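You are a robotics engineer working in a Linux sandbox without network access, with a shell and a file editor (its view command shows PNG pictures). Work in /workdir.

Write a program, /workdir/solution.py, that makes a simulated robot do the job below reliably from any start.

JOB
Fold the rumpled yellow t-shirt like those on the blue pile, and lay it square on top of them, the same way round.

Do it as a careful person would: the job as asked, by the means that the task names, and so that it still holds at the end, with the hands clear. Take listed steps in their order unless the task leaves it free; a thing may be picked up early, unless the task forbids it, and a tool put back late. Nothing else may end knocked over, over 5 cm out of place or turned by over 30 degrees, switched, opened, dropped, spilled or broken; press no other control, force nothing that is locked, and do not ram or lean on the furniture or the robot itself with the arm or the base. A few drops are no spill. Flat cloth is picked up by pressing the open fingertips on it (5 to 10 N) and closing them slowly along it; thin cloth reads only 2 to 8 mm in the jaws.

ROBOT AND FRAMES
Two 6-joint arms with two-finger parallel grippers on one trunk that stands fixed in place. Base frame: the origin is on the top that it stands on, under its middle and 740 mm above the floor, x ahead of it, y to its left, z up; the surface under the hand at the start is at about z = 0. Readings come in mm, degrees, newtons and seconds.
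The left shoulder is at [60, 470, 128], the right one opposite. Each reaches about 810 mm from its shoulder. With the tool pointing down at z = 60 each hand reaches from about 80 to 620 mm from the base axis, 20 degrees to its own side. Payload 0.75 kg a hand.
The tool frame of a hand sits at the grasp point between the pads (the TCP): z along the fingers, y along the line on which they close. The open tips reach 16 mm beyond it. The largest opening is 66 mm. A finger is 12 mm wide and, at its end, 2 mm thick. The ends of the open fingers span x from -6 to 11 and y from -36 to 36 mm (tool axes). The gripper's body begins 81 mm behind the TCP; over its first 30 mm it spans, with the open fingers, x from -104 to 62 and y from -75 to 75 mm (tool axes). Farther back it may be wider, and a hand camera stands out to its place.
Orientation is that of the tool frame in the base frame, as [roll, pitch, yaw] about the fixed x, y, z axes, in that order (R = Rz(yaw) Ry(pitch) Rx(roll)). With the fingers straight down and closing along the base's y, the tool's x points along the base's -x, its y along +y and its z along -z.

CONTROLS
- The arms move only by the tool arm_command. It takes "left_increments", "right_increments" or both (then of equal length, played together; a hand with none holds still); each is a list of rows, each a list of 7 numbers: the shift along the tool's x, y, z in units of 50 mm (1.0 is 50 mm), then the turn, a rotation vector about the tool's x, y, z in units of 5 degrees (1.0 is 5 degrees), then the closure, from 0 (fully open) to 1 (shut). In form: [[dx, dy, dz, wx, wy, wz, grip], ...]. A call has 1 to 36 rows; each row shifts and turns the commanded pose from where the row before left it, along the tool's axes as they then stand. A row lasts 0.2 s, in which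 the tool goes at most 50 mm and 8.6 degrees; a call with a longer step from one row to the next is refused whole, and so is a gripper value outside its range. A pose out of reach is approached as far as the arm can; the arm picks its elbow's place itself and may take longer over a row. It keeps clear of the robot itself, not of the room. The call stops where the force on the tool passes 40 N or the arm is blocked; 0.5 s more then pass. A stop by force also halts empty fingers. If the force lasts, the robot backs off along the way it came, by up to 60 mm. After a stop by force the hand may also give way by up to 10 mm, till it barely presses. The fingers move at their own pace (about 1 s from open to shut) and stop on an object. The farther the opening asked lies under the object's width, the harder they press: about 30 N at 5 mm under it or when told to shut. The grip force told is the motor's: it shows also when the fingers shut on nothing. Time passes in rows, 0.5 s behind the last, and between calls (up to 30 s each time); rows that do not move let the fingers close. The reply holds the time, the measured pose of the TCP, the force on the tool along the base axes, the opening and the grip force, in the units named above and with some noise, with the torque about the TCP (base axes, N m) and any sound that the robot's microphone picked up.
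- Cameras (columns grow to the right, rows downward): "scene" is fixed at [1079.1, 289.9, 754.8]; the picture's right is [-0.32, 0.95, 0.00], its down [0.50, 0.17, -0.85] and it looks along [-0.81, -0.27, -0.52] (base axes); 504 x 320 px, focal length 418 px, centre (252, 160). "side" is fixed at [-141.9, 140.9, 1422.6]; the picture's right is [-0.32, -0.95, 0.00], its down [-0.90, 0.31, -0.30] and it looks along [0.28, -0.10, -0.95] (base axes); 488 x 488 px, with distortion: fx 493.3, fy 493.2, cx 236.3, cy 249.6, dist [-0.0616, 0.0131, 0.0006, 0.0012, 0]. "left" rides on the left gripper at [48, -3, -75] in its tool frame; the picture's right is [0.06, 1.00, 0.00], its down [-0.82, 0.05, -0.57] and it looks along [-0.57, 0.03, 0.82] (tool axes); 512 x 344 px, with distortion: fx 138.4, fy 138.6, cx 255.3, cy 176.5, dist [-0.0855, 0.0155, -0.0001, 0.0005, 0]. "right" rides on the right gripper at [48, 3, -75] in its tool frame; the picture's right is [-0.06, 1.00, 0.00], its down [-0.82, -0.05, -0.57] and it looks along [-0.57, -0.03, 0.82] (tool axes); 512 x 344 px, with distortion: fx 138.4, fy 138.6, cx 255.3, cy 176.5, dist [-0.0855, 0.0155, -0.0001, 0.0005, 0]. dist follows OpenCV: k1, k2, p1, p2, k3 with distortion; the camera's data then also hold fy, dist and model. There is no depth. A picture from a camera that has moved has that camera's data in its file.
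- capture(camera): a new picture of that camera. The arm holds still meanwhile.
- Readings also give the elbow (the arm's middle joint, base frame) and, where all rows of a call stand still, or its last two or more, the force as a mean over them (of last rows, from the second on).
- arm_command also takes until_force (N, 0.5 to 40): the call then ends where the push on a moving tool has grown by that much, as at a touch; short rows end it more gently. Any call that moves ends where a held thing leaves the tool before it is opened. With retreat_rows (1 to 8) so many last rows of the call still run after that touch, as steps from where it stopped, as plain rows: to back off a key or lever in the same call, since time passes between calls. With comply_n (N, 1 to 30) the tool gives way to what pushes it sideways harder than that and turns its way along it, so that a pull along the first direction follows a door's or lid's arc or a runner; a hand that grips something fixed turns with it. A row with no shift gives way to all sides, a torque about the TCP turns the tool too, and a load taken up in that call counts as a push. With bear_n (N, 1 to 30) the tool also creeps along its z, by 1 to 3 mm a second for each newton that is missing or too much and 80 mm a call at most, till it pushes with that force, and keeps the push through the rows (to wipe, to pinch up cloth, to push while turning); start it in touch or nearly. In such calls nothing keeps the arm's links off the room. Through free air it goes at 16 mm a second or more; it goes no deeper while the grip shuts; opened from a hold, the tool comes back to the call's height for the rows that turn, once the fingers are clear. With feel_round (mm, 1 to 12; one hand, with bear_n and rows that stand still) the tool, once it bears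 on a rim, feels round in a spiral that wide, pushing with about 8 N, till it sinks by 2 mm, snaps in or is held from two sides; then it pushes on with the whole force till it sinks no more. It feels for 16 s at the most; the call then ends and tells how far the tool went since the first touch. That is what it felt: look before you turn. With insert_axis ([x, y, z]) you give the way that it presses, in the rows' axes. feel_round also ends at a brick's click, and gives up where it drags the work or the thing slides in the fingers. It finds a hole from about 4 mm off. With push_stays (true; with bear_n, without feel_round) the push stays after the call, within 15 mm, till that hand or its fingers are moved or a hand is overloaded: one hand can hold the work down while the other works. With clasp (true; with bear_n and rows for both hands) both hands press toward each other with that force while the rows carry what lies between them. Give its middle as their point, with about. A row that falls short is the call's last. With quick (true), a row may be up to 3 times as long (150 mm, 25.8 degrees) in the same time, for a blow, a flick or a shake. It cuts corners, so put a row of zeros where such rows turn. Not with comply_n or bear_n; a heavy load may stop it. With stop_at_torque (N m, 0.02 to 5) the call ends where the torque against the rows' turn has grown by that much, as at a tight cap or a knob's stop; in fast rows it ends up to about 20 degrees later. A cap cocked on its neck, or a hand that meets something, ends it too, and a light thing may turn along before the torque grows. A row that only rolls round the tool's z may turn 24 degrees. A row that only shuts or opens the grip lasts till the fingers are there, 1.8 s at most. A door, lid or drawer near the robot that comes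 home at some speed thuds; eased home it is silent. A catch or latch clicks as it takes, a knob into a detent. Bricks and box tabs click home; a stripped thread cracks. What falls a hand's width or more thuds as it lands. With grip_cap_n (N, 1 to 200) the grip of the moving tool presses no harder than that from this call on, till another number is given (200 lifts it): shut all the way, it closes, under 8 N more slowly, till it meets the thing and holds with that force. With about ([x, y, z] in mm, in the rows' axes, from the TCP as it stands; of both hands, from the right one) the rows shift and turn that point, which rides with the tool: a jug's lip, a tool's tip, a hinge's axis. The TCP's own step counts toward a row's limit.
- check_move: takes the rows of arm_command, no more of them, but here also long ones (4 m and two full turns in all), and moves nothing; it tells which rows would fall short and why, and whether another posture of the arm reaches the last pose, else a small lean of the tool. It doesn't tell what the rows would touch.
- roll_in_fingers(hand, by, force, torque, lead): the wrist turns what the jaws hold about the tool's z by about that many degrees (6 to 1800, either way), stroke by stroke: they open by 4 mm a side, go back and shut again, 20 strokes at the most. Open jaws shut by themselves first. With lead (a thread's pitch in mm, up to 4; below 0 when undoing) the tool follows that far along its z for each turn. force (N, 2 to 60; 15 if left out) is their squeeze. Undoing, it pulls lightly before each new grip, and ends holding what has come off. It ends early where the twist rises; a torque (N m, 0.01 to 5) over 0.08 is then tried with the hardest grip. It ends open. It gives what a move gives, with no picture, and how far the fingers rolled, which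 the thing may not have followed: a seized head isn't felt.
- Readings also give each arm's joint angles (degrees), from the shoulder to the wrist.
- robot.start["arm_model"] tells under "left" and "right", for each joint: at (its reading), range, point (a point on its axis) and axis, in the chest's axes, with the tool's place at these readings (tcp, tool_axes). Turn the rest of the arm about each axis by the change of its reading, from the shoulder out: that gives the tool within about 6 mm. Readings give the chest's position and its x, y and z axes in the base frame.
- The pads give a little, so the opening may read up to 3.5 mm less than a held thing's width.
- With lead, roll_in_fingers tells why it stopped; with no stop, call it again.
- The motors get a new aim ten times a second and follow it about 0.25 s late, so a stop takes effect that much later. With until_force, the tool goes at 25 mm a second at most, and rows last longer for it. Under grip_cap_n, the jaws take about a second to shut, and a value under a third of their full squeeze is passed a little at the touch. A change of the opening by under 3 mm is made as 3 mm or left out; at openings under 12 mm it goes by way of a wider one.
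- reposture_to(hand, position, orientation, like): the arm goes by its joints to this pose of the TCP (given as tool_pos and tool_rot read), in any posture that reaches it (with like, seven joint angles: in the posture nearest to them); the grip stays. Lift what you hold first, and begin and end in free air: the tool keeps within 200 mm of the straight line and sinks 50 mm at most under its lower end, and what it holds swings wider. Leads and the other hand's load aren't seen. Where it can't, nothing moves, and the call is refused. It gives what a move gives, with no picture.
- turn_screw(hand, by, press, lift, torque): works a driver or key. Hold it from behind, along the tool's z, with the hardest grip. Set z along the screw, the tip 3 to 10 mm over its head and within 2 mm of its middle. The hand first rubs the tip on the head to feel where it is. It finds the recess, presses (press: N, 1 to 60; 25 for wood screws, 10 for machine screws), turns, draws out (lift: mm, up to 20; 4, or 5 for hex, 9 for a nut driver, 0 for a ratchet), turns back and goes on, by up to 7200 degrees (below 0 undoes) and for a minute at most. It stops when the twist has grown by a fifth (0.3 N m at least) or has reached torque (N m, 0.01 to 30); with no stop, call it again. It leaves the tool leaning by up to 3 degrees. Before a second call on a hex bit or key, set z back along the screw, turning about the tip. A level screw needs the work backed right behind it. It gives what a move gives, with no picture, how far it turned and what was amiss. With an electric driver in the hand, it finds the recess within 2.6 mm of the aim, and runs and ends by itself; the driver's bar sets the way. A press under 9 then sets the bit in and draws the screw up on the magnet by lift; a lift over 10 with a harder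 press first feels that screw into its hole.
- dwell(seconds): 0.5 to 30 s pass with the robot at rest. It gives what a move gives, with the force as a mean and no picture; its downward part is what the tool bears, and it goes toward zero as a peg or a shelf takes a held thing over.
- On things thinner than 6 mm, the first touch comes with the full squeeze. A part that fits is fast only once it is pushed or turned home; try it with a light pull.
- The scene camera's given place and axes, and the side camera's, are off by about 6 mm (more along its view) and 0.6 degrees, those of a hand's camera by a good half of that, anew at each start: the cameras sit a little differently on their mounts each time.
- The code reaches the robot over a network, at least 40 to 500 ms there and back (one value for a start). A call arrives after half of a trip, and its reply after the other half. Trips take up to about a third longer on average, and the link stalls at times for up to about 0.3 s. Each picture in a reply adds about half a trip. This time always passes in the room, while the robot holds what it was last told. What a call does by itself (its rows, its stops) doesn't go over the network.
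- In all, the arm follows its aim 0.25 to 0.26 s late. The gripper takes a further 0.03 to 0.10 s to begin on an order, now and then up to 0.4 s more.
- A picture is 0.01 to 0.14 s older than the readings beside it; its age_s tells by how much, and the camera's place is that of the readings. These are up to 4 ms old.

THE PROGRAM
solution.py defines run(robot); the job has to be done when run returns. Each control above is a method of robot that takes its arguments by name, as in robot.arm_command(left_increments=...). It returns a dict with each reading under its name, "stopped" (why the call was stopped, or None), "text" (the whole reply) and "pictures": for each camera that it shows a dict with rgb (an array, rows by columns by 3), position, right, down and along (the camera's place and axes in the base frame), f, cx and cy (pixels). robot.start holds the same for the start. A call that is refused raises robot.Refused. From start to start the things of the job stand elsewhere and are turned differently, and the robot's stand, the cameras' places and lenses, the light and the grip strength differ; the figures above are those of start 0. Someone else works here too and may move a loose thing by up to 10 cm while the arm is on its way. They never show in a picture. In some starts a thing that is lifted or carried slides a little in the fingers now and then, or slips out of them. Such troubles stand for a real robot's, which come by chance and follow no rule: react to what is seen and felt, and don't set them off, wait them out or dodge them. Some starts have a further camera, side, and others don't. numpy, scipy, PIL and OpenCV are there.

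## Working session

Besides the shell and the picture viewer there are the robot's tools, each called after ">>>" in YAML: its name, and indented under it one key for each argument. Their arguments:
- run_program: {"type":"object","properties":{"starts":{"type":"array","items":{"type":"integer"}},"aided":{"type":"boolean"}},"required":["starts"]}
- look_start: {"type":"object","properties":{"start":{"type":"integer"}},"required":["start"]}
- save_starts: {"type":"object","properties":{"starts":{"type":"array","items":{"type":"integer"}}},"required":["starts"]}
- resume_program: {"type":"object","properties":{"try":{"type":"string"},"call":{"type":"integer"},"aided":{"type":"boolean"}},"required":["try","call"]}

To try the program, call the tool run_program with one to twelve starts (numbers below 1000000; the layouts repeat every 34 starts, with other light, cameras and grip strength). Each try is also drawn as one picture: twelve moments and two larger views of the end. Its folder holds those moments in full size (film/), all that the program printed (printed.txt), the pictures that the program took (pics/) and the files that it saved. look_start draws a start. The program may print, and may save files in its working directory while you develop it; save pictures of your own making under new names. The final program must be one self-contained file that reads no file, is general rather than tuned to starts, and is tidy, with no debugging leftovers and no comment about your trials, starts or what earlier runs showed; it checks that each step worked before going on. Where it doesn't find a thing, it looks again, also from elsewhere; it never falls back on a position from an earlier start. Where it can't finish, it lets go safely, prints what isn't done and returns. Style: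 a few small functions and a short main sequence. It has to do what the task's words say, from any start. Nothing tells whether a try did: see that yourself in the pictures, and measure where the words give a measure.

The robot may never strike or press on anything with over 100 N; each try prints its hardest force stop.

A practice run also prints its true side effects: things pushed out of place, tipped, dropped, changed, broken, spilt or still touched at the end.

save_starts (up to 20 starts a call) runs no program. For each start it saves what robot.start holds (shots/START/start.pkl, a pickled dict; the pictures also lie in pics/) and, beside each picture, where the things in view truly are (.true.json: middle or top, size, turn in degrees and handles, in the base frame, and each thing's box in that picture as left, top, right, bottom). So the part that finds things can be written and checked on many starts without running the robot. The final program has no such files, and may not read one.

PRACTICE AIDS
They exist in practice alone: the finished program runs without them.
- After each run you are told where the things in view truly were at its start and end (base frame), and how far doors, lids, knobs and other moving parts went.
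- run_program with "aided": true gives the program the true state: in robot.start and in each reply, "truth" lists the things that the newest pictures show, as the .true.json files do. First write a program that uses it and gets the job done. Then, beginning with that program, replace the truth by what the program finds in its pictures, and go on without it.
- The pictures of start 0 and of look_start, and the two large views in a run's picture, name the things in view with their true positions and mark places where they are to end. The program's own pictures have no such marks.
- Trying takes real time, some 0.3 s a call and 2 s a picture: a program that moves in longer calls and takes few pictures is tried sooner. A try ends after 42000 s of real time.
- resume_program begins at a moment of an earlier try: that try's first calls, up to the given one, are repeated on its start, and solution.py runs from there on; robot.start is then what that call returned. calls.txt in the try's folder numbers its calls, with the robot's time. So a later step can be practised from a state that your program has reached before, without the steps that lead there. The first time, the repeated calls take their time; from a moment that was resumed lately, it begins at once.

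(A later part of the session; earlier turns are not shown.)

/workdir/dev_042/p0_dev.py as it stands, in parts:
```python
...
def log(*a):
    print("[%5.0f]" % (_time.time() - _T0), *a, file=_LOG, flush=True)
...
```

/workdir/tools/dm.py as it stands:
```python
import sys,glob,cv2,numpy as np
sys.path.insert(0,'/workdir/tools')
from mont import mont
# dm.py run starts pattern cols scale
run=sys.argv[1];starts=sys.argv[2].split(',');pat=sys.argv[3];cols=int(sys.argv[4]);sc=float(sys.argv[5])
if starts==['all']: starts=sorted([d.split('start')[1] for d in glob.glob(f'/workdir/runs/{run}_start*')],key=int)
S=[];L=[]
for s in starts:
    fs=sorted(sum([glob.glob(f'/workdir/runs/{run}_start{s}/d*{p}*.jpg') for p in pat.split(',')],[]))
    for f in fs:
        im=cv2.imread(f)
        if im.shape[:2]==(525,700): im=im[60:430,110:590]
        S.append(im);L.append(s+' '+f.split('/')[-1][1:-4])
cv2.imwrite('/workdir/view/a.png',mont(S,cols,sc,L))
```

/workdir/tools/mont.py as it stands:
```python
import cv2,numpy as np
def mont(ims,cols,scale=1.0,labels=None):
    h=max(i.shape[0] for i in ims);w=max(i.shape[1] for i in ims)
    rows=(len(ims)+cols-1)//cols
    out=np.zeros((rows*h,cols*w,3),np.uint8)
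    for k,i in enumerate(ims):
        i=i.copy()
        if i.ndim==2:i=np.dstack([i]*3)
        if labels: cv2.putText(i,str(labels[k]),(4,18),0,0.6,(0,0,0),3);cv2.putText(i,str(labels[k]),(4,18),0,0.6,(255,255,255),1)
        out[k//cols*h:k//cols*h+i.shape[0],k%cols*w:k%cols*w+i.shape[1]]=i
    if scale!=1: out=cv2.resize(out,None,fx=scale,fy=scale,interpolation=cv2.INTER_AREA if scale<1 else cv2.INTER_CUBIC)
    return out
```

View /workdir/view/a.png

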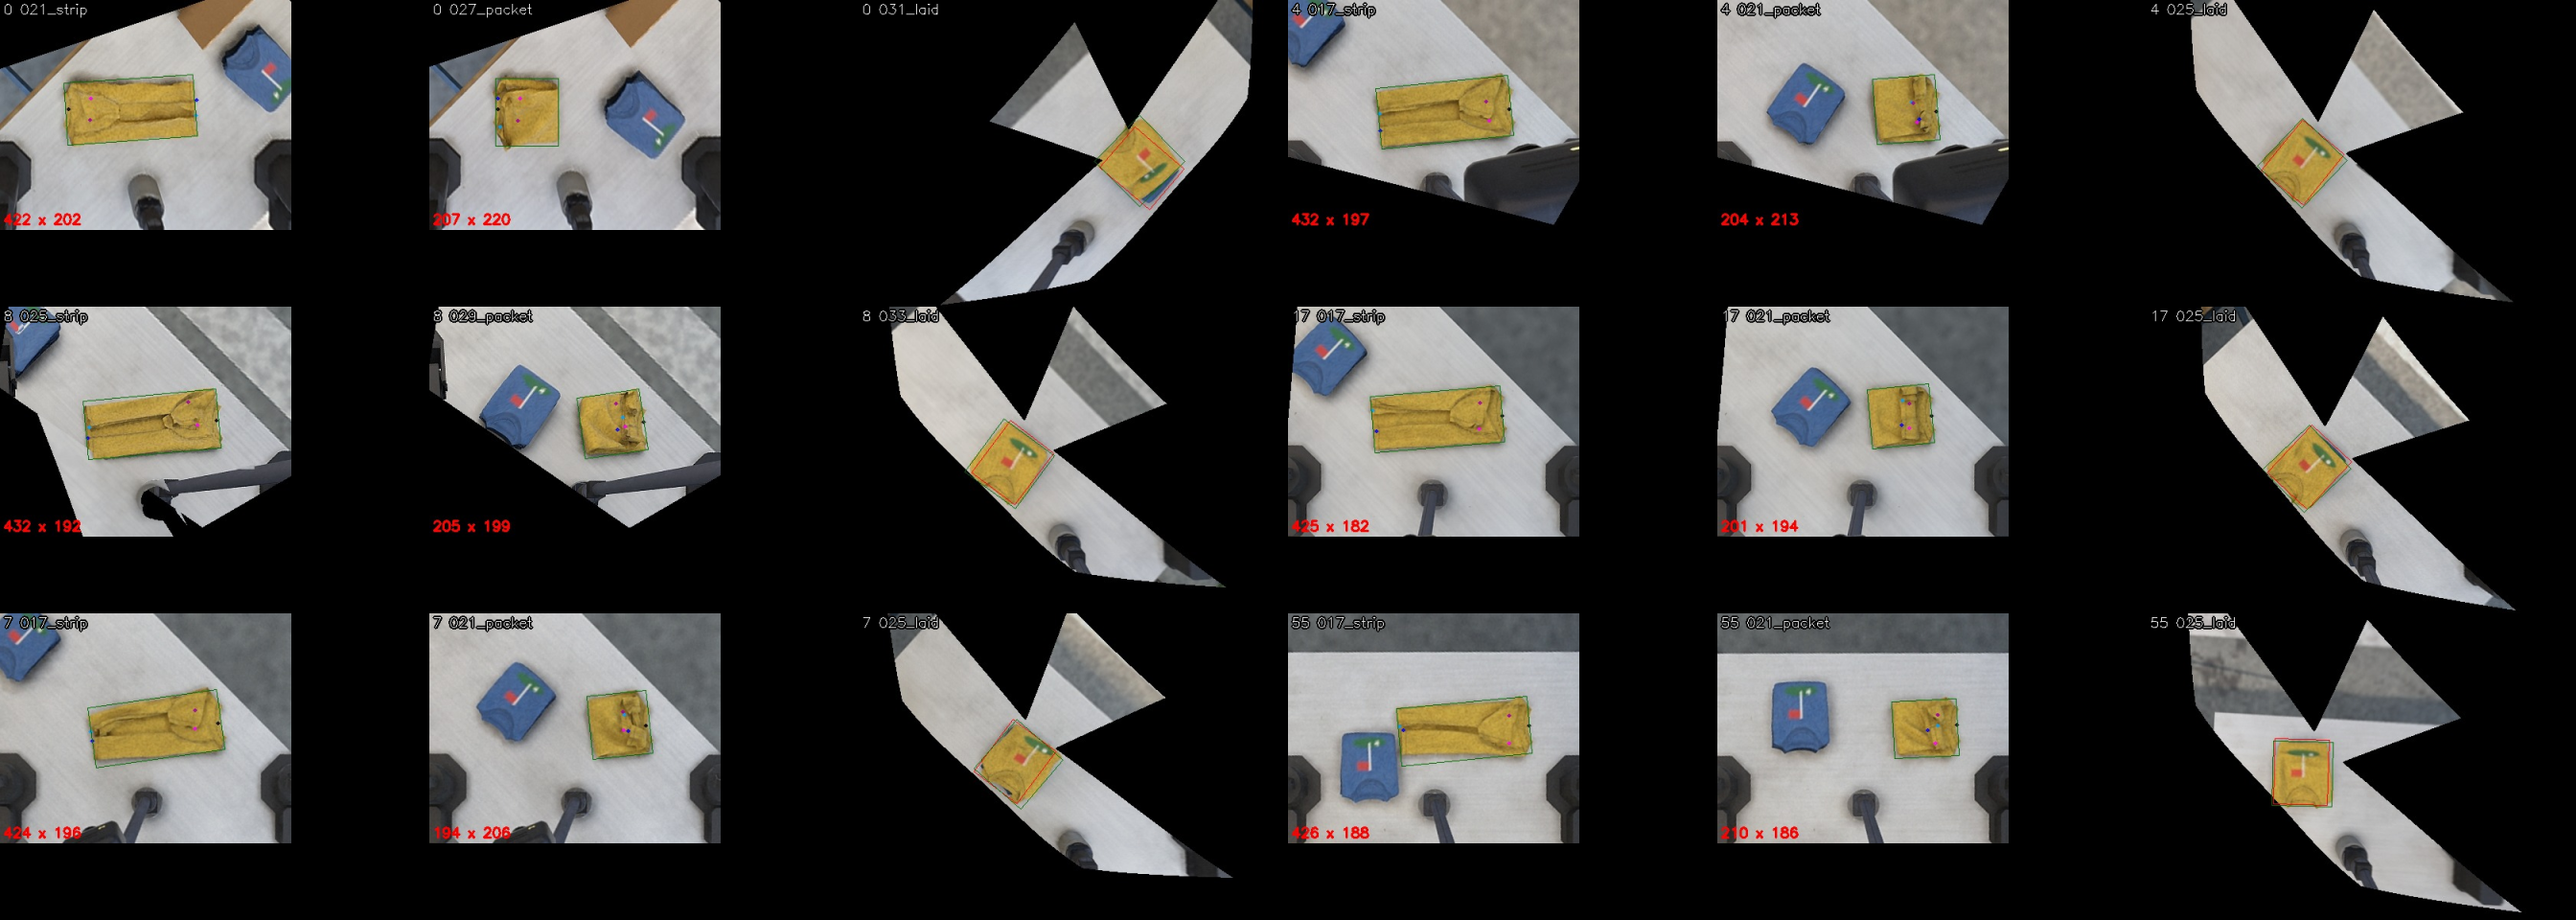

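```bash
cd /workdir && ls runs/043_start17 runs/043_start17/film | head -80; python -c "
import cv2
im=cv2.imread('runs/043_start17/film.png');print(im.shape)"; grep -h "laid" runs/043_start17/log.txt | head -3; for s in 0 4 8 17 7 55; do tail -1 runs/043_start$s/log.txt; done
```

```text
runs/043_start17:
calls.txt
d001_state.jpg
d002_sight.jpg
d003_sight.jpg
d004_hang.jpg
d005_state.jpg
d006_sight.jpg
d007_sight.jpg
d008_hang.jpg
d009_state.jpg
d010_sight.jpg
d011_sight.jpg
d012_hang.jpg
d013_state.jpg
d014_sight.jpg
d015_sight.jpg
d016_hang.jpg
d017_strip.jpg
d018_sight.jpg
d019_sight.jpg
d020_hang.jpg
d021_packet.jpg
d022_sight.jpg
d023_sight.jpg
d024_hang.jpg
d025_laid.jpg
d026_end.jpg
film
film.png
log.txt
pics
printed.txt
solution.py

runs/043_start17/film:
00_0s.png
01_11s.png
02_36s.png
03_52s.png
04_74s.png
05_97s.png
06_125s.png
07_143s.png
08_172s.png
09_194s.png
10_230s.png
11_247s.png
(1000, 1280, 3)
[ 2973] saved 25 laid
[ 2973] laid [10. -2.] [210. 196.] -4 {'shirt': {'name': 'yellow t-shirt', 'centre': [281.0, 177.0, 53.0], 'corners': [[274.0, 313.0, 48.0], [144.0, 175.0, 55.0], [285.0, 45.0, 64.0], [413.0, 174.0, 60.0]], 'top_z': 77.0, 'own_corners': [[188.0, 228.0, 49.0], [258.0, 297.0, 52.0], [239.0, 181.0, 48.0], [273.0, 241.0, 60.0]], 'lies_open': 0.27, 'neck': [208.0, 252.0, 51.0]}, 'pile': {'name': 'folded blue t-shirt', 'centre': [280.0, 169.0, 31.0], 'size': [189.0, 229.0, 21.0], 'yaw': 49.0, 'tilt': 0, 'foot_top_z': [21.0, 42.0]}}
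[ 4083] truth [[460.0, -242.0, 51.0], [548.0, -336.0, 53.0], [455.0, -298.0, 60.0], [489.0, -325.0, 46.0]] [513.0, -273.0, 40.0] 0.28 77.0
[ 3523] truth [[398.0, 462.0, 50.0], [474.0, 523.0, 52.0], [451.0, 413.0, 56.0], [491.0, 464.0, 54.0]] [423.0, 491.0, 46.0] 0.29 73.0
[ 4021] truth [[375.0, 462.0, 51.0], [434.0, 517.0, 51.0], [425.0, 467.0, 53.0], [477.0, 499.0, 65.0]] [382.0, 487.0, 47.0] 0.29 73.0
[ 3092] truth [[349.0, 397.0, 49.0], [424.0, 462.0, 52.0], [398.0, 346.0, 48.0], [435.0, 404.0, 59.0]] [371.0, 419.0, 51.0] 0.28 77.0
[ 3675] truth [[375.0, 444.0, 41.0], [443.0, 513.0, 60.0], [456.0, 421.0, 56.0], [489.0, 448.0, 61.0]] [415.0, 456.0, 66.0] 0.28 77.0
[ 3436] truth [[26.0, 162.0, 47.0], [25.0, 273.0, 54.0], [56.0, 164.0, 52.0], [52.0, 211.0, 54.0]] [9.0, 195.0, 43.0] 0.28 79.0
```

View /workdir/runs/043_start17/film.png

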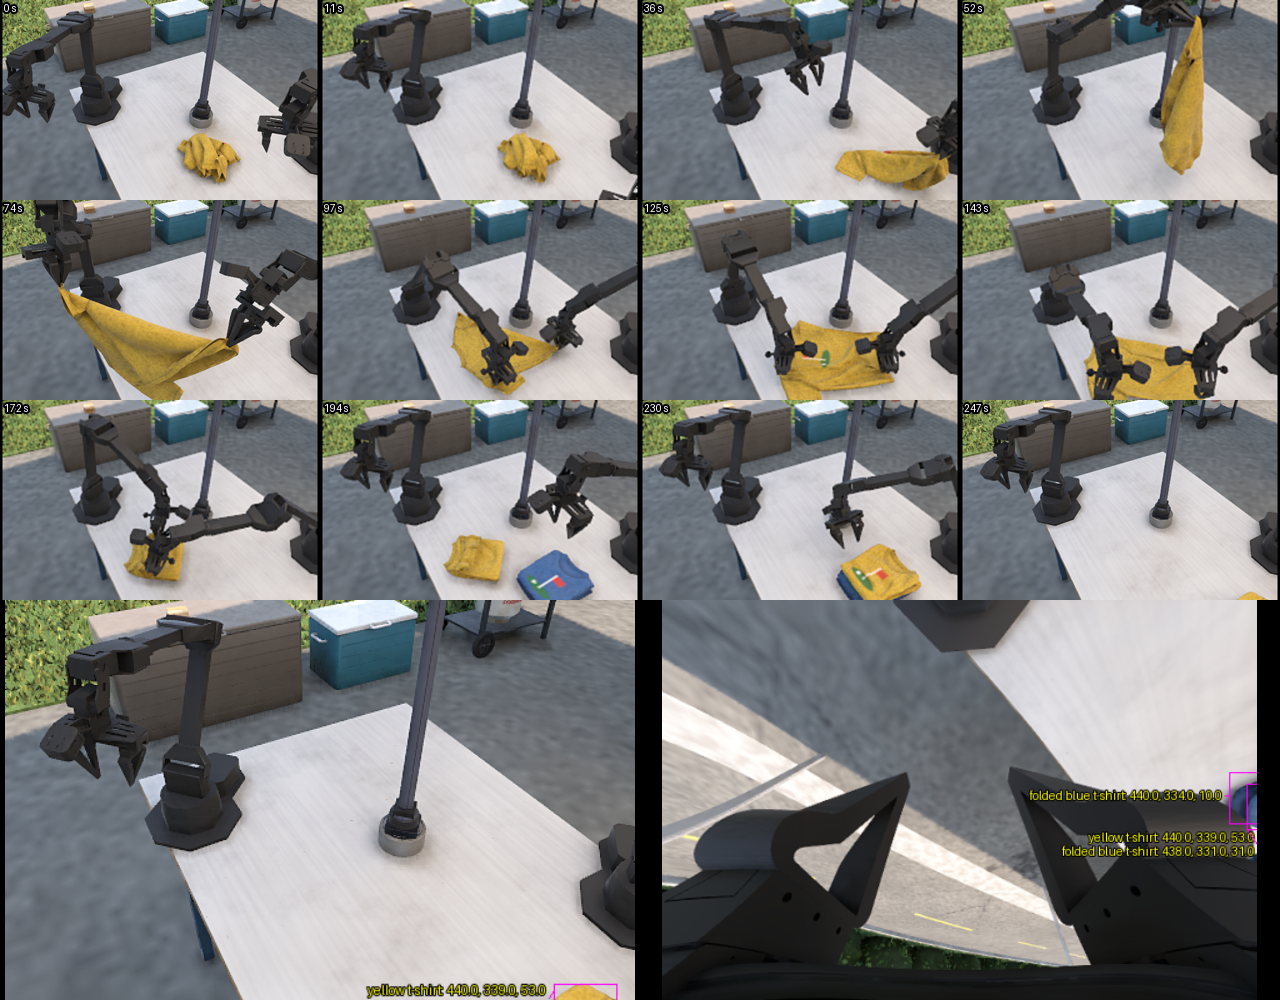

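```bash
cd /workdir && awk '/strip \[/{f=1} f' runs/043_start0/log.txt | cut -c1-260 | grep -v saved | sed -n '14,200p'
```

```text
[ 3125] t=204.7 | l [166, 180, 178] e[1, 2, -9] w36.4 F[0, 0, -3] | r [323, 137, 141] e[-6, 4, -25] w36.1 F[0, 1, -3]  
[ 3137] t=208.1 | l [253, 475, 272] e[-7, -5, 6] w64.2 F[-3, -2, -2] | r [459, -361, 295] e[5, 2, 9] w63.7 F[-1, -1, -4]  
[ 3139] t=209.5 | l [258, 477, 270] e[-2, -3, 4] w64.2 F[-2, -1, -2] | r [456, -362, 171] e[1, 0, 10] w63.7 F[4, 1, 2]  
[ 3140] pile [ 412. -374.] [ 410. -374.] 45 [414.0, -370.0, 31.0] -44.0
[ 3142] t=212.5 | l [260, 480, 270] e[0, 0, 4] w64.2 F[0, -2, 1] | r [510, -473, 72] e[0, 1, 11] w63.7 F[1, 0, 2]  
[ 3143] t=213.7 | r [505, -471, 30] e[2, -4, 4] w63.7 F[2, 0, 3]  
[ 3145] t=215.5 | r [432, -399, 20] e[0, -3, -6] w63.7 F[6, 0, -1]  
[ 3149] t=216.9 | r [384, -349, 24] e[1, -2, -1] w63.7 F[6, 1, -1]  
[ 3152] t=218.2 | r [334, -298, 26] e[1, -1, 0] w63.7 F[6, 2, -2]  
[ 3154] t=219.7 | r [354, -320, 140] e[-7, 6, -5] w63.7 F[1, 1, -3]  
[ 3156] t=222.9 | l [262, 480, 269] e[2, 0, 3] w64.2 F[0, 0, 1] | r [291, -192, 289] e[0, -1, 3] w63.7 F[-4, -5, -4]  
[ 3158] t=224.3 | l [261, 480, 266] e[1, 0, 0] w64.2 F[1, 0, 2] | r [286, -189, 165] e[3, -1, 4] w63.7 F[2, 1, 2]  
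[ 3158] pile [ 255. -223.] [ 253. -223.] 49 [258.0, -222.0, 31.0] -40.0
[ 3160] t=226.4 | l [261, 480, 265] e[1, 0, -1] w64.2 F[2, -1, 3] | r [257, -478, 265] e[-3, 2, -1] w63.7 F[0, 1, -3]  
[ 3160] print 0
[ 3160] truth [[305.0, 252.0, 12.0], [213.0, 246.0, 34.0], [304.0, 179.0, 5.0], [233.0, 188.0, 9.0]] [270.0, 252.0, 2.0] 0.28 53.0
[ 3160] packet [208. 220.] [261. 157.] 90.0
[ 3164] t=232.3 | l [354, 49, 122] e[2, 5, -5] w64.2 F[-1, 0, 0] | r [168, 33, 119] e[1, -5, -7] w63.7 F[0, -7, -1]  
[ 3165] truth [[305.0, 252.0, 12.0], [213.0, 246.0, 34.0], [304.0, 179.0, 5.0], [233.0, 188.0, 9.0]] [270.0, 252.0, 2.0] 0.28 53.0
[ 3166] truth [[305.0, 252.0, 12.0], [213.0, 246.0, 34.0], [304.0, 179.0, 5.0], [233.0, 188.0, 9.0]] [270.0, 252.0, 2.0] 0.28 53.0
[ 3166] sight {'right': array([ 0. , -2.5]), 'left': array([ -7.5, -17.5])}
[ 3183] t=234.3 | l [336, 52, 24] e[2, 1, 0] w48.6 F[0, 0, 1] | r [181, 60, 26] e[3, -3, 3] w48.9 F[0, -10, 4]  
[ 3212] t=235.5 | l [335, 53, 20] e[1, 2, -3] w48.4 F[2, 0, 6] | r [181, 62, 25] e[3, -2, 2] w49.4 F[-2, -13, 11]  
[ 3267] t=237.1 | l [332, 55, 18] e[-2, 4, 0] w6.8 F[-2, 4, 5] | r [180, 68, 26] e[2, 5, 8] w6.8 F[-1, -5, 8]  
[ 3267] straddled {'left': 6.8, 'right': 6.8}
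[ 3348] t=239.9 | l [330, 137, 288] e[-5, -6, -12] w6.5 F[0, 0, -3] | r [177, 140, 272] e[3, 8, -25] w6.0 F[1, 9, 2]  
[ 3678] t=245.4 | l [290, -47, 299] e[-1, 2, 0] w6.2 F[-2, 8, -5] | r [405, -156, 310] e[-8, 3, 10] w5.7 F[-8, -3, -6]  
[ 3683] truth [[316.0, -71.0, 99.0], [401.0, -172.0, 102.0], [347.0, -79.0, 154.0], [362.0, -125.0, 151.0]] [372.0, -95.0, 89.0] 0.09 312.0
[ 3842] t=249.6 | l [152, -211, 85] e[19, 14, 16] w6.2 F[0, -2, 2] | r [263, -333, 93] e[8, 9, 20] w5.7 F[2, 3, 0]  ["left hand out of reach, approached as far as the arm can: row 17 (row 17: the arm would meet the robot's body; short by 6.0 mm and 2.0 degrees
[ 3872] t=250.9 | l [148, -212, 84] e[60, -26, -79] w36.1 F[0, 0, 2] | r [261, -341, 83] e[19, 43, -105] w35.9 F[1, 1, 2]  ["left hand out of reach, approached as far as the arm can: row 1 (row 1: the arm would meet the robot's body; short by 17.0 mm and 0.0 d
[ 3910] t=255.1 | l [256, 482, 256] e[-4, 2, -10] w65.8 F[-3, -1, -3] | r [280, -190, 311] e[-1, -2, -5] w66.0 F[-3, -4, -4]  
[ 3911] laid [ 22. -13.] [209. 209.] -4 {'shirt': {'name': 'yellow t-shirt', 'centre': [274.0, -217.0, 54.0], 'corners': [[411.0, -222.0, 51.0], [259.0, -76.0, 52.0], [151.0, -210.0, 66.0], [261.0, -347.0, 72.0]], 'top_z': 77.0, 'own_corners': [[294.0, -108.0,
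[ 3914] t=258.9 | l [259, 483, 262] e[-1, 3, -4] w65.8 F[-3, 0, -4] | r [145, -128, 64] e[4, 0, 5] w66.0 F[0, 1, 2]  
[ 3915] t=260.1 | r [148, -134, 25] e[-1, 0, 1] w66.0 F[-1, 0, 2]  
[ 3937] t=261.9 | r [224, -202, 19] e[-3, -1, -5] w66.0 F[-1, 5, -2]  
[ 3967] t=263.3 | r [281, -246, 24] e[0, 2, 0] w66.0 F[0, 6, 1]  
[ 3997] t=264.6 | r [335, -290, 27] e[-2, 5, 3] w66.0 F[-1, 5, 4]  
[ 4022] t=266.0 | r [309, -277, 134] e[3, -8, -9] w66.0 F[0, -1, -3]  
[ 4025] t=270.1 | l [259, 482, 265] e[-1, 2, -1] w65.8 F[-2, 1, -3] | r [462, -351, 288] e[1, 1, 2] w66.0 F[-8, -2, -5]  
[ 4027] t=271.6 | l [260, 480, 265] e[0, 0, -1] w65.8 F[-3, 1, -4] | r [484, -345, 167] e[1, 1, 6] w66.0 F[1, 0, 3]  
[ 4027] pile [ 440. -358.] [ 442. -358.] 47 [420.0, -355.0, 31.0] -41.0
[ 4029] t=273.9 | l [260, 480, 266] e[0, 0, 0] w65.8 F[-3, 1, -3] | r [548, -237, 68] e[-1, 1, 8] w66.0 F[-7, -4, 6]  
[ 4031] t=275.1 | r [553, -233, 63] e[9, 12, 37] w66.0 F[-11, -4, 24]  
[ 4032] t=276.1 | r [553, -234, 63] e[48, 57, 39] w66.0 F[-9, -5, -1] stopped in row 3 (right hand): the force on the tool passed its limit at 44 N (the readings are from after the stop); the commanded pose is now the measured one 
[ 4040] t=277.5 | r [530, -255, 55] e[3, 8, -90] w66.0 F[1, 0, 3] stopped in row 5 (right hand): the force on the tool passed its limit at 140 N (the readings are from after the stop); the commanded pose is now the measured one 
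[ 4044] t=279.4 | l [260, 480, 265] e[0, 0, -1] w65.8 F[0, -1, -1] | r [460, -369, 280] e[-3, 3, -6] w66.0 F[6, 1, 2]  
[ 4046] t=280.8 | l [260, 480, 265] e[0, 0, -1] w65.8 F[-1, -1, -2] | r [482, -349, 174] e[0, -4, 13] w66.0 F[2, 0, 2]  
[ 4047] pile [ 439. -358.] [ 442. -358.] 47 [420.0, -355.0, 31.0] -41.0
[ 4049] t=283.1 | l [260, 480, 265] e[0, 0, -1] w65.8 F[-1, 0, -2] | r [551, -236, 65] e[1, 4, 5] w66.0 F[-9, -5, 2]  
[ 4050] t=284.3 | r [556, -232, 60] e[11, 14, 35] w66.0 F[-5, -2, 22]  
[ 4051] t=285.4 | r [553, -235, 61] e[49, 55, 37] w66.0 F[-10, -6, -1] stopped in row 3 (right hand): the force on the tool passed its limit at 40 N (the readings are from after the stop); the commanded pose is now the measured one 
[ 4059] t=287.2 | r [529, -262, 133] e[1, 2, -12] w66.0 F[11, 5, 2]  
[ 4060] t=288.9 | l [260, 480, 265] e[0, 0, -1] w65.8 F[0, 0, 0] | r [463, -371, 289] e[0, 0, 3] w66.0 F[8, 2, 5]  
[ 4062] t=290.4 | l [260, 480, 265] e[0, 0, -1] w65.8 F[0, -1, -1] | r [482, -349, 172] e[-1, -4, 11] w66.0 F[2, 0, 2]  
[ 4063] pile [ 439. -358.] [ 441. -358.] 47 [420.0, -355.0, 31.0] -41.0
[ 4065] t=293.1 | l [260, 480, 265] e[0, 0, -1] w65.8 F[-1, 0, -2] | r [551, -236, 65] e[2, 4, 5] w66.0 F[-10, -6, 0]  
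[ 4066] t=294.3 | r [555, -233, 61] e[11, 13, 36] w66.0 F[6, 4, 23]  
[ 4067] t=295.4 | r [551, -238, 63] e[47, 53, 39] w66.0 F[-10, -7, 0] stopped in row 3 (right hand): the force on the tool passed its limit at 43 N (the readings are from after the stop); the commanded pose is now the measured one 
[ 4077] t=297.2 | r [529, -262, 133] e[1, 1, -13] w66.0 F[0, -1, -3]  
[ 4078] t=299.0 | l [260, 480, 265] e[0, 0, -1] w65.8 F[1, 0, 1] | r [462, -369, 289] e[-1, 2, 3] w66.0 F[7, 2, 4]  
[ 4080] t=300.4 | l [260, 480, 265] e[0, 0, -1] w65.8 F[-1, 0, -3] | r [484, -348, 171] e[2, -3, 10] w66.0 F[1, 0, 2]  
[ 4081] pile [ 439. -358.] [ 441. -358.] 47 [420.0, -355.0, 31.0] -41.0
[ 4081] TROUBLE the pile could not be slid into place
[ 4082] t=302.6 | l [260, 480, 265] e[0, 0, -1] w65.8 F[0, 0, -2] | r [259, -479, 261] e[-1, 1, -5] w66.0 F[3, 1, 3]  
[ 4083] truth [[460.0, -242.0, 51.0], [548.0, -336.0, 53.0], [455.0, -298.0, 60.0], [489.0, -325.0, 46.0]] [513.0, -273.0, 40.0] 0.28 77.0
```

```bash
cd /workdir && awk '/strip \[/{f=1} f' runs/043_start1/log.txt | cut -c1-300 | grep -v saved | sed -n '14,75p'; echo; awk '/ laid \[/{f=1} f' runs/043_start8/log.txt | cut -c1-300 | grep -v saved
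```

```text
[ 2609] pile [ 477. -434.] [ 479. -436.] 48 [485.0, -441.0, 31.0] -44.0
[ 2610] t=182.2 | l [258, 479, 268] e[-2, -1, 2] w63.7 F[-3, -1, -3] | r [586, -532, 62] e[2, 0, 1] w64.1 F[0, 0, 2]  
[ 2611] t=183.5 | r [575, -530, 20] e[-1, -5, -6] w64.1 F[4, -2, 0]  
[ 2614] t=185.3 | r [496, -452, 21] e[1, -1, -5] w64.1 F[7, -1, -2]  
[ 2617] t=186.9 | r [437, -396, 25] e[1, 1, -1] w64.1 F[7, 0, -1]  
[ 2620] t=188.4 | r [378, -345, 25] e[1, -2, -1] w64.1 F[6, 0, -2]  
[ 2624] t=190.1 | r [318, -288, 26] e[1, 1, 0] w64.1 F[5, 2, -2]  
[ 2625] t=191.5 | r [344, -312, 142] e[-3, 4, -4] w64.1 F[0, 0, -3]  
[ 2627] t=195.0 | l [259, 480, 267] e[-1, 0, 1] w63.7 F[-2, 0, -2] | r [269, -188, 288] e[0, -3, 2] w64.1 F[-3, -4, -3]  
[ 2629] t=196.5 | l [260, 480, 267] e[0, 0, 1] w63.7 F[-2, 0, 0] | r [247, -186, 162] e[5, 1, 1] w64.1 F[3, 5, 0]  
[ 2630] pile [ 217. -226.] [ 219. -231.] 53 [232.0, -226.0, 31.0] -38.0
[ 2631] t=198.8 | l [260, 480, 267] e[0, 0, 1] w63.7 F[-2, -1, -1] | r [119, -356, 83] e[-4, 1, 23] w64.1 F[0, 0, 3]  ["right hand out of reach, approached as far as the arm can: row 7 (row 7: the arm would meet the robot's body; short by 16.0 mm and 0.0 degrees)"]
[ 2632] t=199.7 | r [119, -356, 83] e[-10, -7, 57] w64.1 F[-2, 0, 3]  ["right hand out of reach, approached as far as the arm can: row 1 (row 1: the arm would meet the robot's body; short by 22.0 mm and 0.0 degrees)"]
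[ 2635] t=203.6 | l [260, 480, 267] e[0, 0, 1] w63.7 F[-2, -1, -1] | r [105, -138, 57] e[2, 3, -1] w64.1 F[1, 0, 2]  
[ 2636] t=204.4 | r [105, -140, 50] e[-6, 7, 26] w64.1 F[0, 0, 4]  ["right hand out of reach, approached as far as the arm can: row 1 (row 1: the arm would meet the robot's body; short by 3.0 mm and 0.0 degrees)"]
[ 2638] t=206.5 | r [192, -210, 33] e[-8, 6, 10] w64.1 F[-4, 6, 7]  
[ 2642] t=208.2 | r [264, -256, 34] e[-2, 10, 11] w64.1 F[-8, 9, 17]  
[ 2644] t=209.3 | r [275, -264, 35] e[-57, 53, 11] w63.7 F[1, -1, 2] stopped in row 3 (right hand): the force on the tool passed its limit at 40 N (the readings are from after the stop); the commanded pose is now the measured one 
[ 2646] t=210.9 | r [297, -293, 135] e[-3, 0, -8] w64.1 F[0, 0, -3]  
[ 2649] t=215.2 | l [260, 480, 267] e[0, 0, 1] w63.7 F[1, -1, 0] | r [460, -366, 286] e[0, 5, 0] w64.1 F[-8, -2, -5]  
[ 2651] t=216.8 | l [260, 480, 267] e[0, 0, 1] w63.7 F[0, -1, 0] | r [410, -298, 341] e[4, 1, -5] w64.1 F[1, 1, -2]  
[ 2652] t=218.6 | l [261, 480, 266] e[1, 0, 0] w63.7 F[4, -1, 2] | r [405, -294, 173] e[-2, -4, 12] w64.1 F[0, 0, 3]  
[ 2653] pile [ 367. -310.] [ 367. -315.] 58 [408.0, -333.0, 31.0] -37.0
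[ 2655] t=221.8 | l [261, 480, 266] e[1, 0, 0] w63.7 F[3, -1, 3] | r [243, -237, 66] e[0, 0, 7] w64.1 F[1, 0, 2]  
[ 2656] t=223.0 | r [251, -239, 25] e[0, 3, 1] w64.1 F[0, 1, 2]  
[ 2658] t=224.8 | r [338, -300, 19] e[-6, 0, -5] w64.1 F[-2, -1, 0]  
[ 2661] t=226.4 | r [411, -338, 24] e[-1, 5, 1] w64.1 F[-7, 0, 7]  
[ 2663] t=227.9 | r [380, -331, 134] e[2, -9, -10] w64.1 F[1, -1, -3]  
[ 2664] t=229.9 | l [260, 480, 266] e[0, 0, 0] w63.7 F[3, 0, 3] | r [502, -397, 285] e[1, 4, -1] w64.1 F[-6, -1, -4]  
[ 2666] t=231.6 | l [260, 480, 266] e[0, 0, 0] w63.7 F[2, 0, 2] | r [561, -384, 161] e[-1, 0, 0] w64.1 F[-8, -2, -3]  
[ 2666] pile [ 517. -392.] [ 522. -397.] 56 [556.0, -417.0, 31.0] -37.0
[ 2668] t=234.4 | l [260, 480, 266] e[0, 0, 0] w63.7 F[1, 2, 0] | r [608, -258, 64] e[2, 4, 4] w64.1 F[-2, -1, 2]  
[ 2669] t=235.8 | r [606, -261, 43] e[4, 9, 17] w64.1 F[6, 5, 13]  
[ 2672] t=237.6 | r [558, -342, 17] e[-2, -2, -7] w64.1 F[0, 1, 4]  
[ 2673] t=239.0 | r [576, -316, 124] e[0, -8, -21] w64.1 F[11, 5, 2]  
[ 2675] t=241.2 | l [260, 480, 266] e[0, 0, 0] w63.7 F[1, 1, 2] | r [509, -445, 285] e[4, -2, -1] w64.1 F[9, 1, 5]  
[ 2676] t=242.9 | l [260, 480, 266] e[0, 0, 0] w63.7 F[2, 1, 1] | r [538, -443, 170] e[-1, 0, 9] w64.1 F[0, 0, 1]  
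[ 2677] pile [ 494. -445.] [ 497. -450.] 60 [531.0, -471.0, 31.0] -32.0
[ 2679] t=245.5 | l [260, 480, 266] e[0, 0, 0] w63.7 F[-1, 0, 1] | r [619, -524, 63] e[2, 0, 2] w64.1 F[1, 0, 2]  
[ 2681] t=246.7 | r [611, -522, 33] e[1, -2, 8] w64.1 F[0, -1, 7]  
[ 2683] t=248.0 | r [570, -501, 31] e[1, -7, 6] w64.1 F[-4, -1, 9]  
[ 2685] t=249.6 | r [591, -505, 124] e[-7, 8, -22] w65.9 F[12, 0, 2]  
[ 2687] t=251.4 | l [260, 480, 266] e[0, 0, 0] w63.7 F[0, -1, 0] | r [512, -439, 285] e[5, -2, -1] w65.9 F[9, 1, 6]  
[ 2689] t=253.0 | l [260, 480, 266] e[0, 0, 0] w63.7 F[0, 0, 0] | r [507, -409, 169] e[-4, 0, 8] w65.9 F[1, -1, 2]  
[ 2690] pile [ 466. -415.] [ 466. -418.] 52 [496.0, -439.0, 31.0] -38.0
[ 2690] TROUBLE the pile could not be slid into place
[ 2690] plan [ 237.5 -175. ] 90 262
[ 2692] t=255.6 | l [260, 480, 266] e[0, 0, 0] w63.7 F[0, 0, 0] | r [262, -478, 266] e[2, 2, 0] w65.9 F[4, 1, 2]  
[ 2693] print 0
[ 2693] state side  0 36
[ 2693] truth [[276.0, 150.0, 32.0], [224.0, 154.0, 39.0], [302.0, 161.0, 5.0], [225.0, 167.0, 9.0]] [239.0, 229.0, 2.0] 0.25 54.0
[ 2695] t=258.3 | l [263, 98, 309] e[1, 1, -7] w63.7 F[-3, 6, -5] | r [260, -480, 266] e[0, 0, 0] w65.9 F[2, 1, 0]  
[ 2697] t=260.1 | l [255, 147, 154] e[2, -5, -1] w63.7 F[2, -6, 1] | r [259, -480, 267] e[-1, 0, 1] w65.9 F[3, 1, 2]  
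[ 2704] t=261.9 | l [256, 155, 52] e[3, 2, 6] w63.7 F[1, -1, 2]  
[ 2774] t=264.7 | l [255, 156, 47] e[3, 4, 0] w0.0 F[0, 0, 2]  
[ 2774] closed {'left': 0.0}
[ 2798] t=266.2 | l [252, 153, 166] e[-1, 1, -11] w65.9 F[2, 0, -2]  
[ 2802] t=267.6 | l [276, 112, 319] e[0, -2, 3] w65.9 F[-4, 6, -5] | r [259, -480, 267] e[-1, 0, 1] w65.9 F[2, 1, 3]  
[ 2804] t=269.6 | l [254, 154, 131] e[1, -1, 1] w65.9 F[2, -4, 1] | r [259, -480, 267] e[-1, 0, 1] w65.9 F[2, 1, 1]  
[ 2820] t=271.4 | l [254, 155, 30] e[1, 0, 8] w65.9 F[-1, 0, 10]  
[ 2916] t=274.4 | l [258, 159, 30] e[5, 4, 8] w4.7 F[0, 4, 8]  
[ 2916] closed {'left': 4.7}

[ 3834] laid [ 8. -7.] [214. 203.] 0 {'shirt': {'name': 'yellow t-shirt', 'centre': [293.0, 192.0, 54.0], 'corners': [[253.0, 318.0, 61.0], [151.0, 162.0, 43.0], [324.0, 70.0, 56.0], [420.0, 203.0, 65.0]], 'top_z': 73.0, 'own_corners': [[185.0, 214.0, 51.0], [243.0, 270.0, 51.0], [235.0, 220.0, 53.0
[ 3836] t=331.2 | l [204, 83, 71] e[0, 2, 12] w64.0 F[0, -1, 2] | r [262, -481, 276] e[2, -1, 10] w63.4 F[4, 0, 2]  
[ 3837] t=332.7 | l [208, 88, 28] e[-1, -1, 4] w64.0 F[0, -1, 2]  
[ 3863] t=334.7 | l [273, 172, 18] e[-1, -3, -6] w64.0 F[2, -6, 0]  
[ 3899] t=336.4 | l [319, 235, 23] e[-1, 0, -1] w64.0 F[3, -6, -3]  
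[ 3939] t=338.1 | l [366, 295, 24] e[1, -2, 0] w64.0 F[4, -4, -2]  
[ 3976] t=339.7 | l [411, 360, 22] e[-1, 2, -2] w64.0 F[3, -4, -3]  
[ 4010] t=341.4 | l [388, 334, 137] e[0, 8, -7] w64.0 F[-1, 1, -4]  
[ 4013] t=345.8 | l [502, 440, 290] e[-3, -1, 4] w64.0 F[-8, 1, -5] | r [261, -481, 271] e[1, -1, 5] w63.4 F[3, 0, 4]  
[ 4015] t=347.8 | l [518, 442, 169] e[3, -2, 8] w64.0 F[1, 0, 2] | r [260, -481, 268] e[0, -1, 2] w63.4 F[2, 0, 3]  
[ 4016] pile [470. 447.] [478. 447.] 141 [478.0, 433.0, 31.0] 52.0
[ 4018] t=351.1 | l [357, 550, 107] e[8, 0, 48] w64.0 F[0, 0, 1] | r [260, -481, 266] e[0, -1, 0] w63.4 F[-1, 0, 1] stopped in row 9 (left hand): the force on the tool passed its limit at 54 N (the readings are from after the stop); the commanded pose is now the measured one 
[ 4018] TROUBLE a hand was held up
[ 4020] t=353.4 | l [258, 478, 264] e[-2, -2, -2] w64.0 F[-4, 1, -4] | r [259, -481, 266] e[-1, -1, 0] w63.4 F[-2, -1, -1]  
[ 4021] truth [[375.0, 462.0, 51.0], [434.0, 517.0, 51.0], [425.0, 467.0, 53.0], [477.0, 499.0, 65.0]] [382.0, 487.0, 47.0] 0.29 73.0
```

```bash
cd /workdir && cat > tools/laid.py <<'E'
import sys,glob,re,numpy as np
for d in sorted(glob.glob(f'/workdir/runs/{sys.argv[1]}_start*')):
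    for l in open(d+'/log.txt'):
        if ' laid [' in l and '{' in l:
            T=eval(l[l.index('{'):]); 
            if not T: print(d.split('start')[1], l[8:l.index('{')]); continue
            s,p=T['shirt'],T['pile']; a=np.radians(p['yaw']+90)
            A=np.array([[np.cos(a),np.sin(a)],[-np.sin(a),np.cos(a)]]); f=lambda q:np.r_[A@(np.array(q[:2])-p['centre'][:2]),q[2]].round().astype(int).tolist()
            print(d.split('start')[1].rjust(4), l[8:l.index('{')], 'centre',f(s['centre']),'neck',f(s['neck']),'top',s['top_z'],'\n      corners',sorted(f(c) for c in s['corners']),'hem',[f(c) for c in s['own_corners'][:2]])
E
python tools/laid.py 043; python tools/dm.py 043 2,13,196 state 6 1.0
```

```text
   0 laid [ 22. -13.] [209. 209.] -4  centre [14, -9, 54] neck [122, -15, 40] top 77.0 
      corners [[-94, -83, 72], [-60, 90, 66], [98, -117, 51], [112, 93, 52]] hem [[110, 46, 51], [99, -82, 54]]
  17 laid [10. -2.] [210. 196.] -4  centre [4, -7, 53] neck [109, -15, 51] top 77.0 
      corners [[-97, -91, 60], [-85, 90, 64], [99, -105, 48], [107, 85, 55]] hem [[108, 16, 49], [101, -82, 52]]
   4 laid [3. 0.] [215. 200.] -4  centre [-5, -4, 53] neck [106, 0, 46] top 74.0 
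      corners [[-109, -89, 57], [-99, 82, 60], [81, -112, 40], [93, 97, 46]] hem [[104, 39, 50], [92, -58, 52]]
  55 laid [6. 5.] [209. 194.] 0  centre [3, 4, 54] neck [113, 6, 43] top 80.0 
      corners [[-100, 81, 60], [-99, -73, 66], [94, 111, 46], [97, -94, 78]] hem [[97, 40, 47], [99, -71, 54]]
   7 laid [-0. 15.] [211. 201.] -4  centre [-11, 17, 55] neck [86, 28, 66] top 78.0 
      corners [[-103, 110, 69], [-98, -70, 66], [104, -64, 45], [111, 90, 48]] hem [[108, 62, 43], [105, -33, 60]]
   8 laid [ 8. -7.] [214. 203.] 0  centre [-2, -6, 54] neck [108, 16, 48] top 73.0 
      corners [[-100, 73, 56], [-96, -91, 65], [94, 103, 43], [106, -83, 61]] hem [[98, 41, 51], [85, -38, 51]]
```

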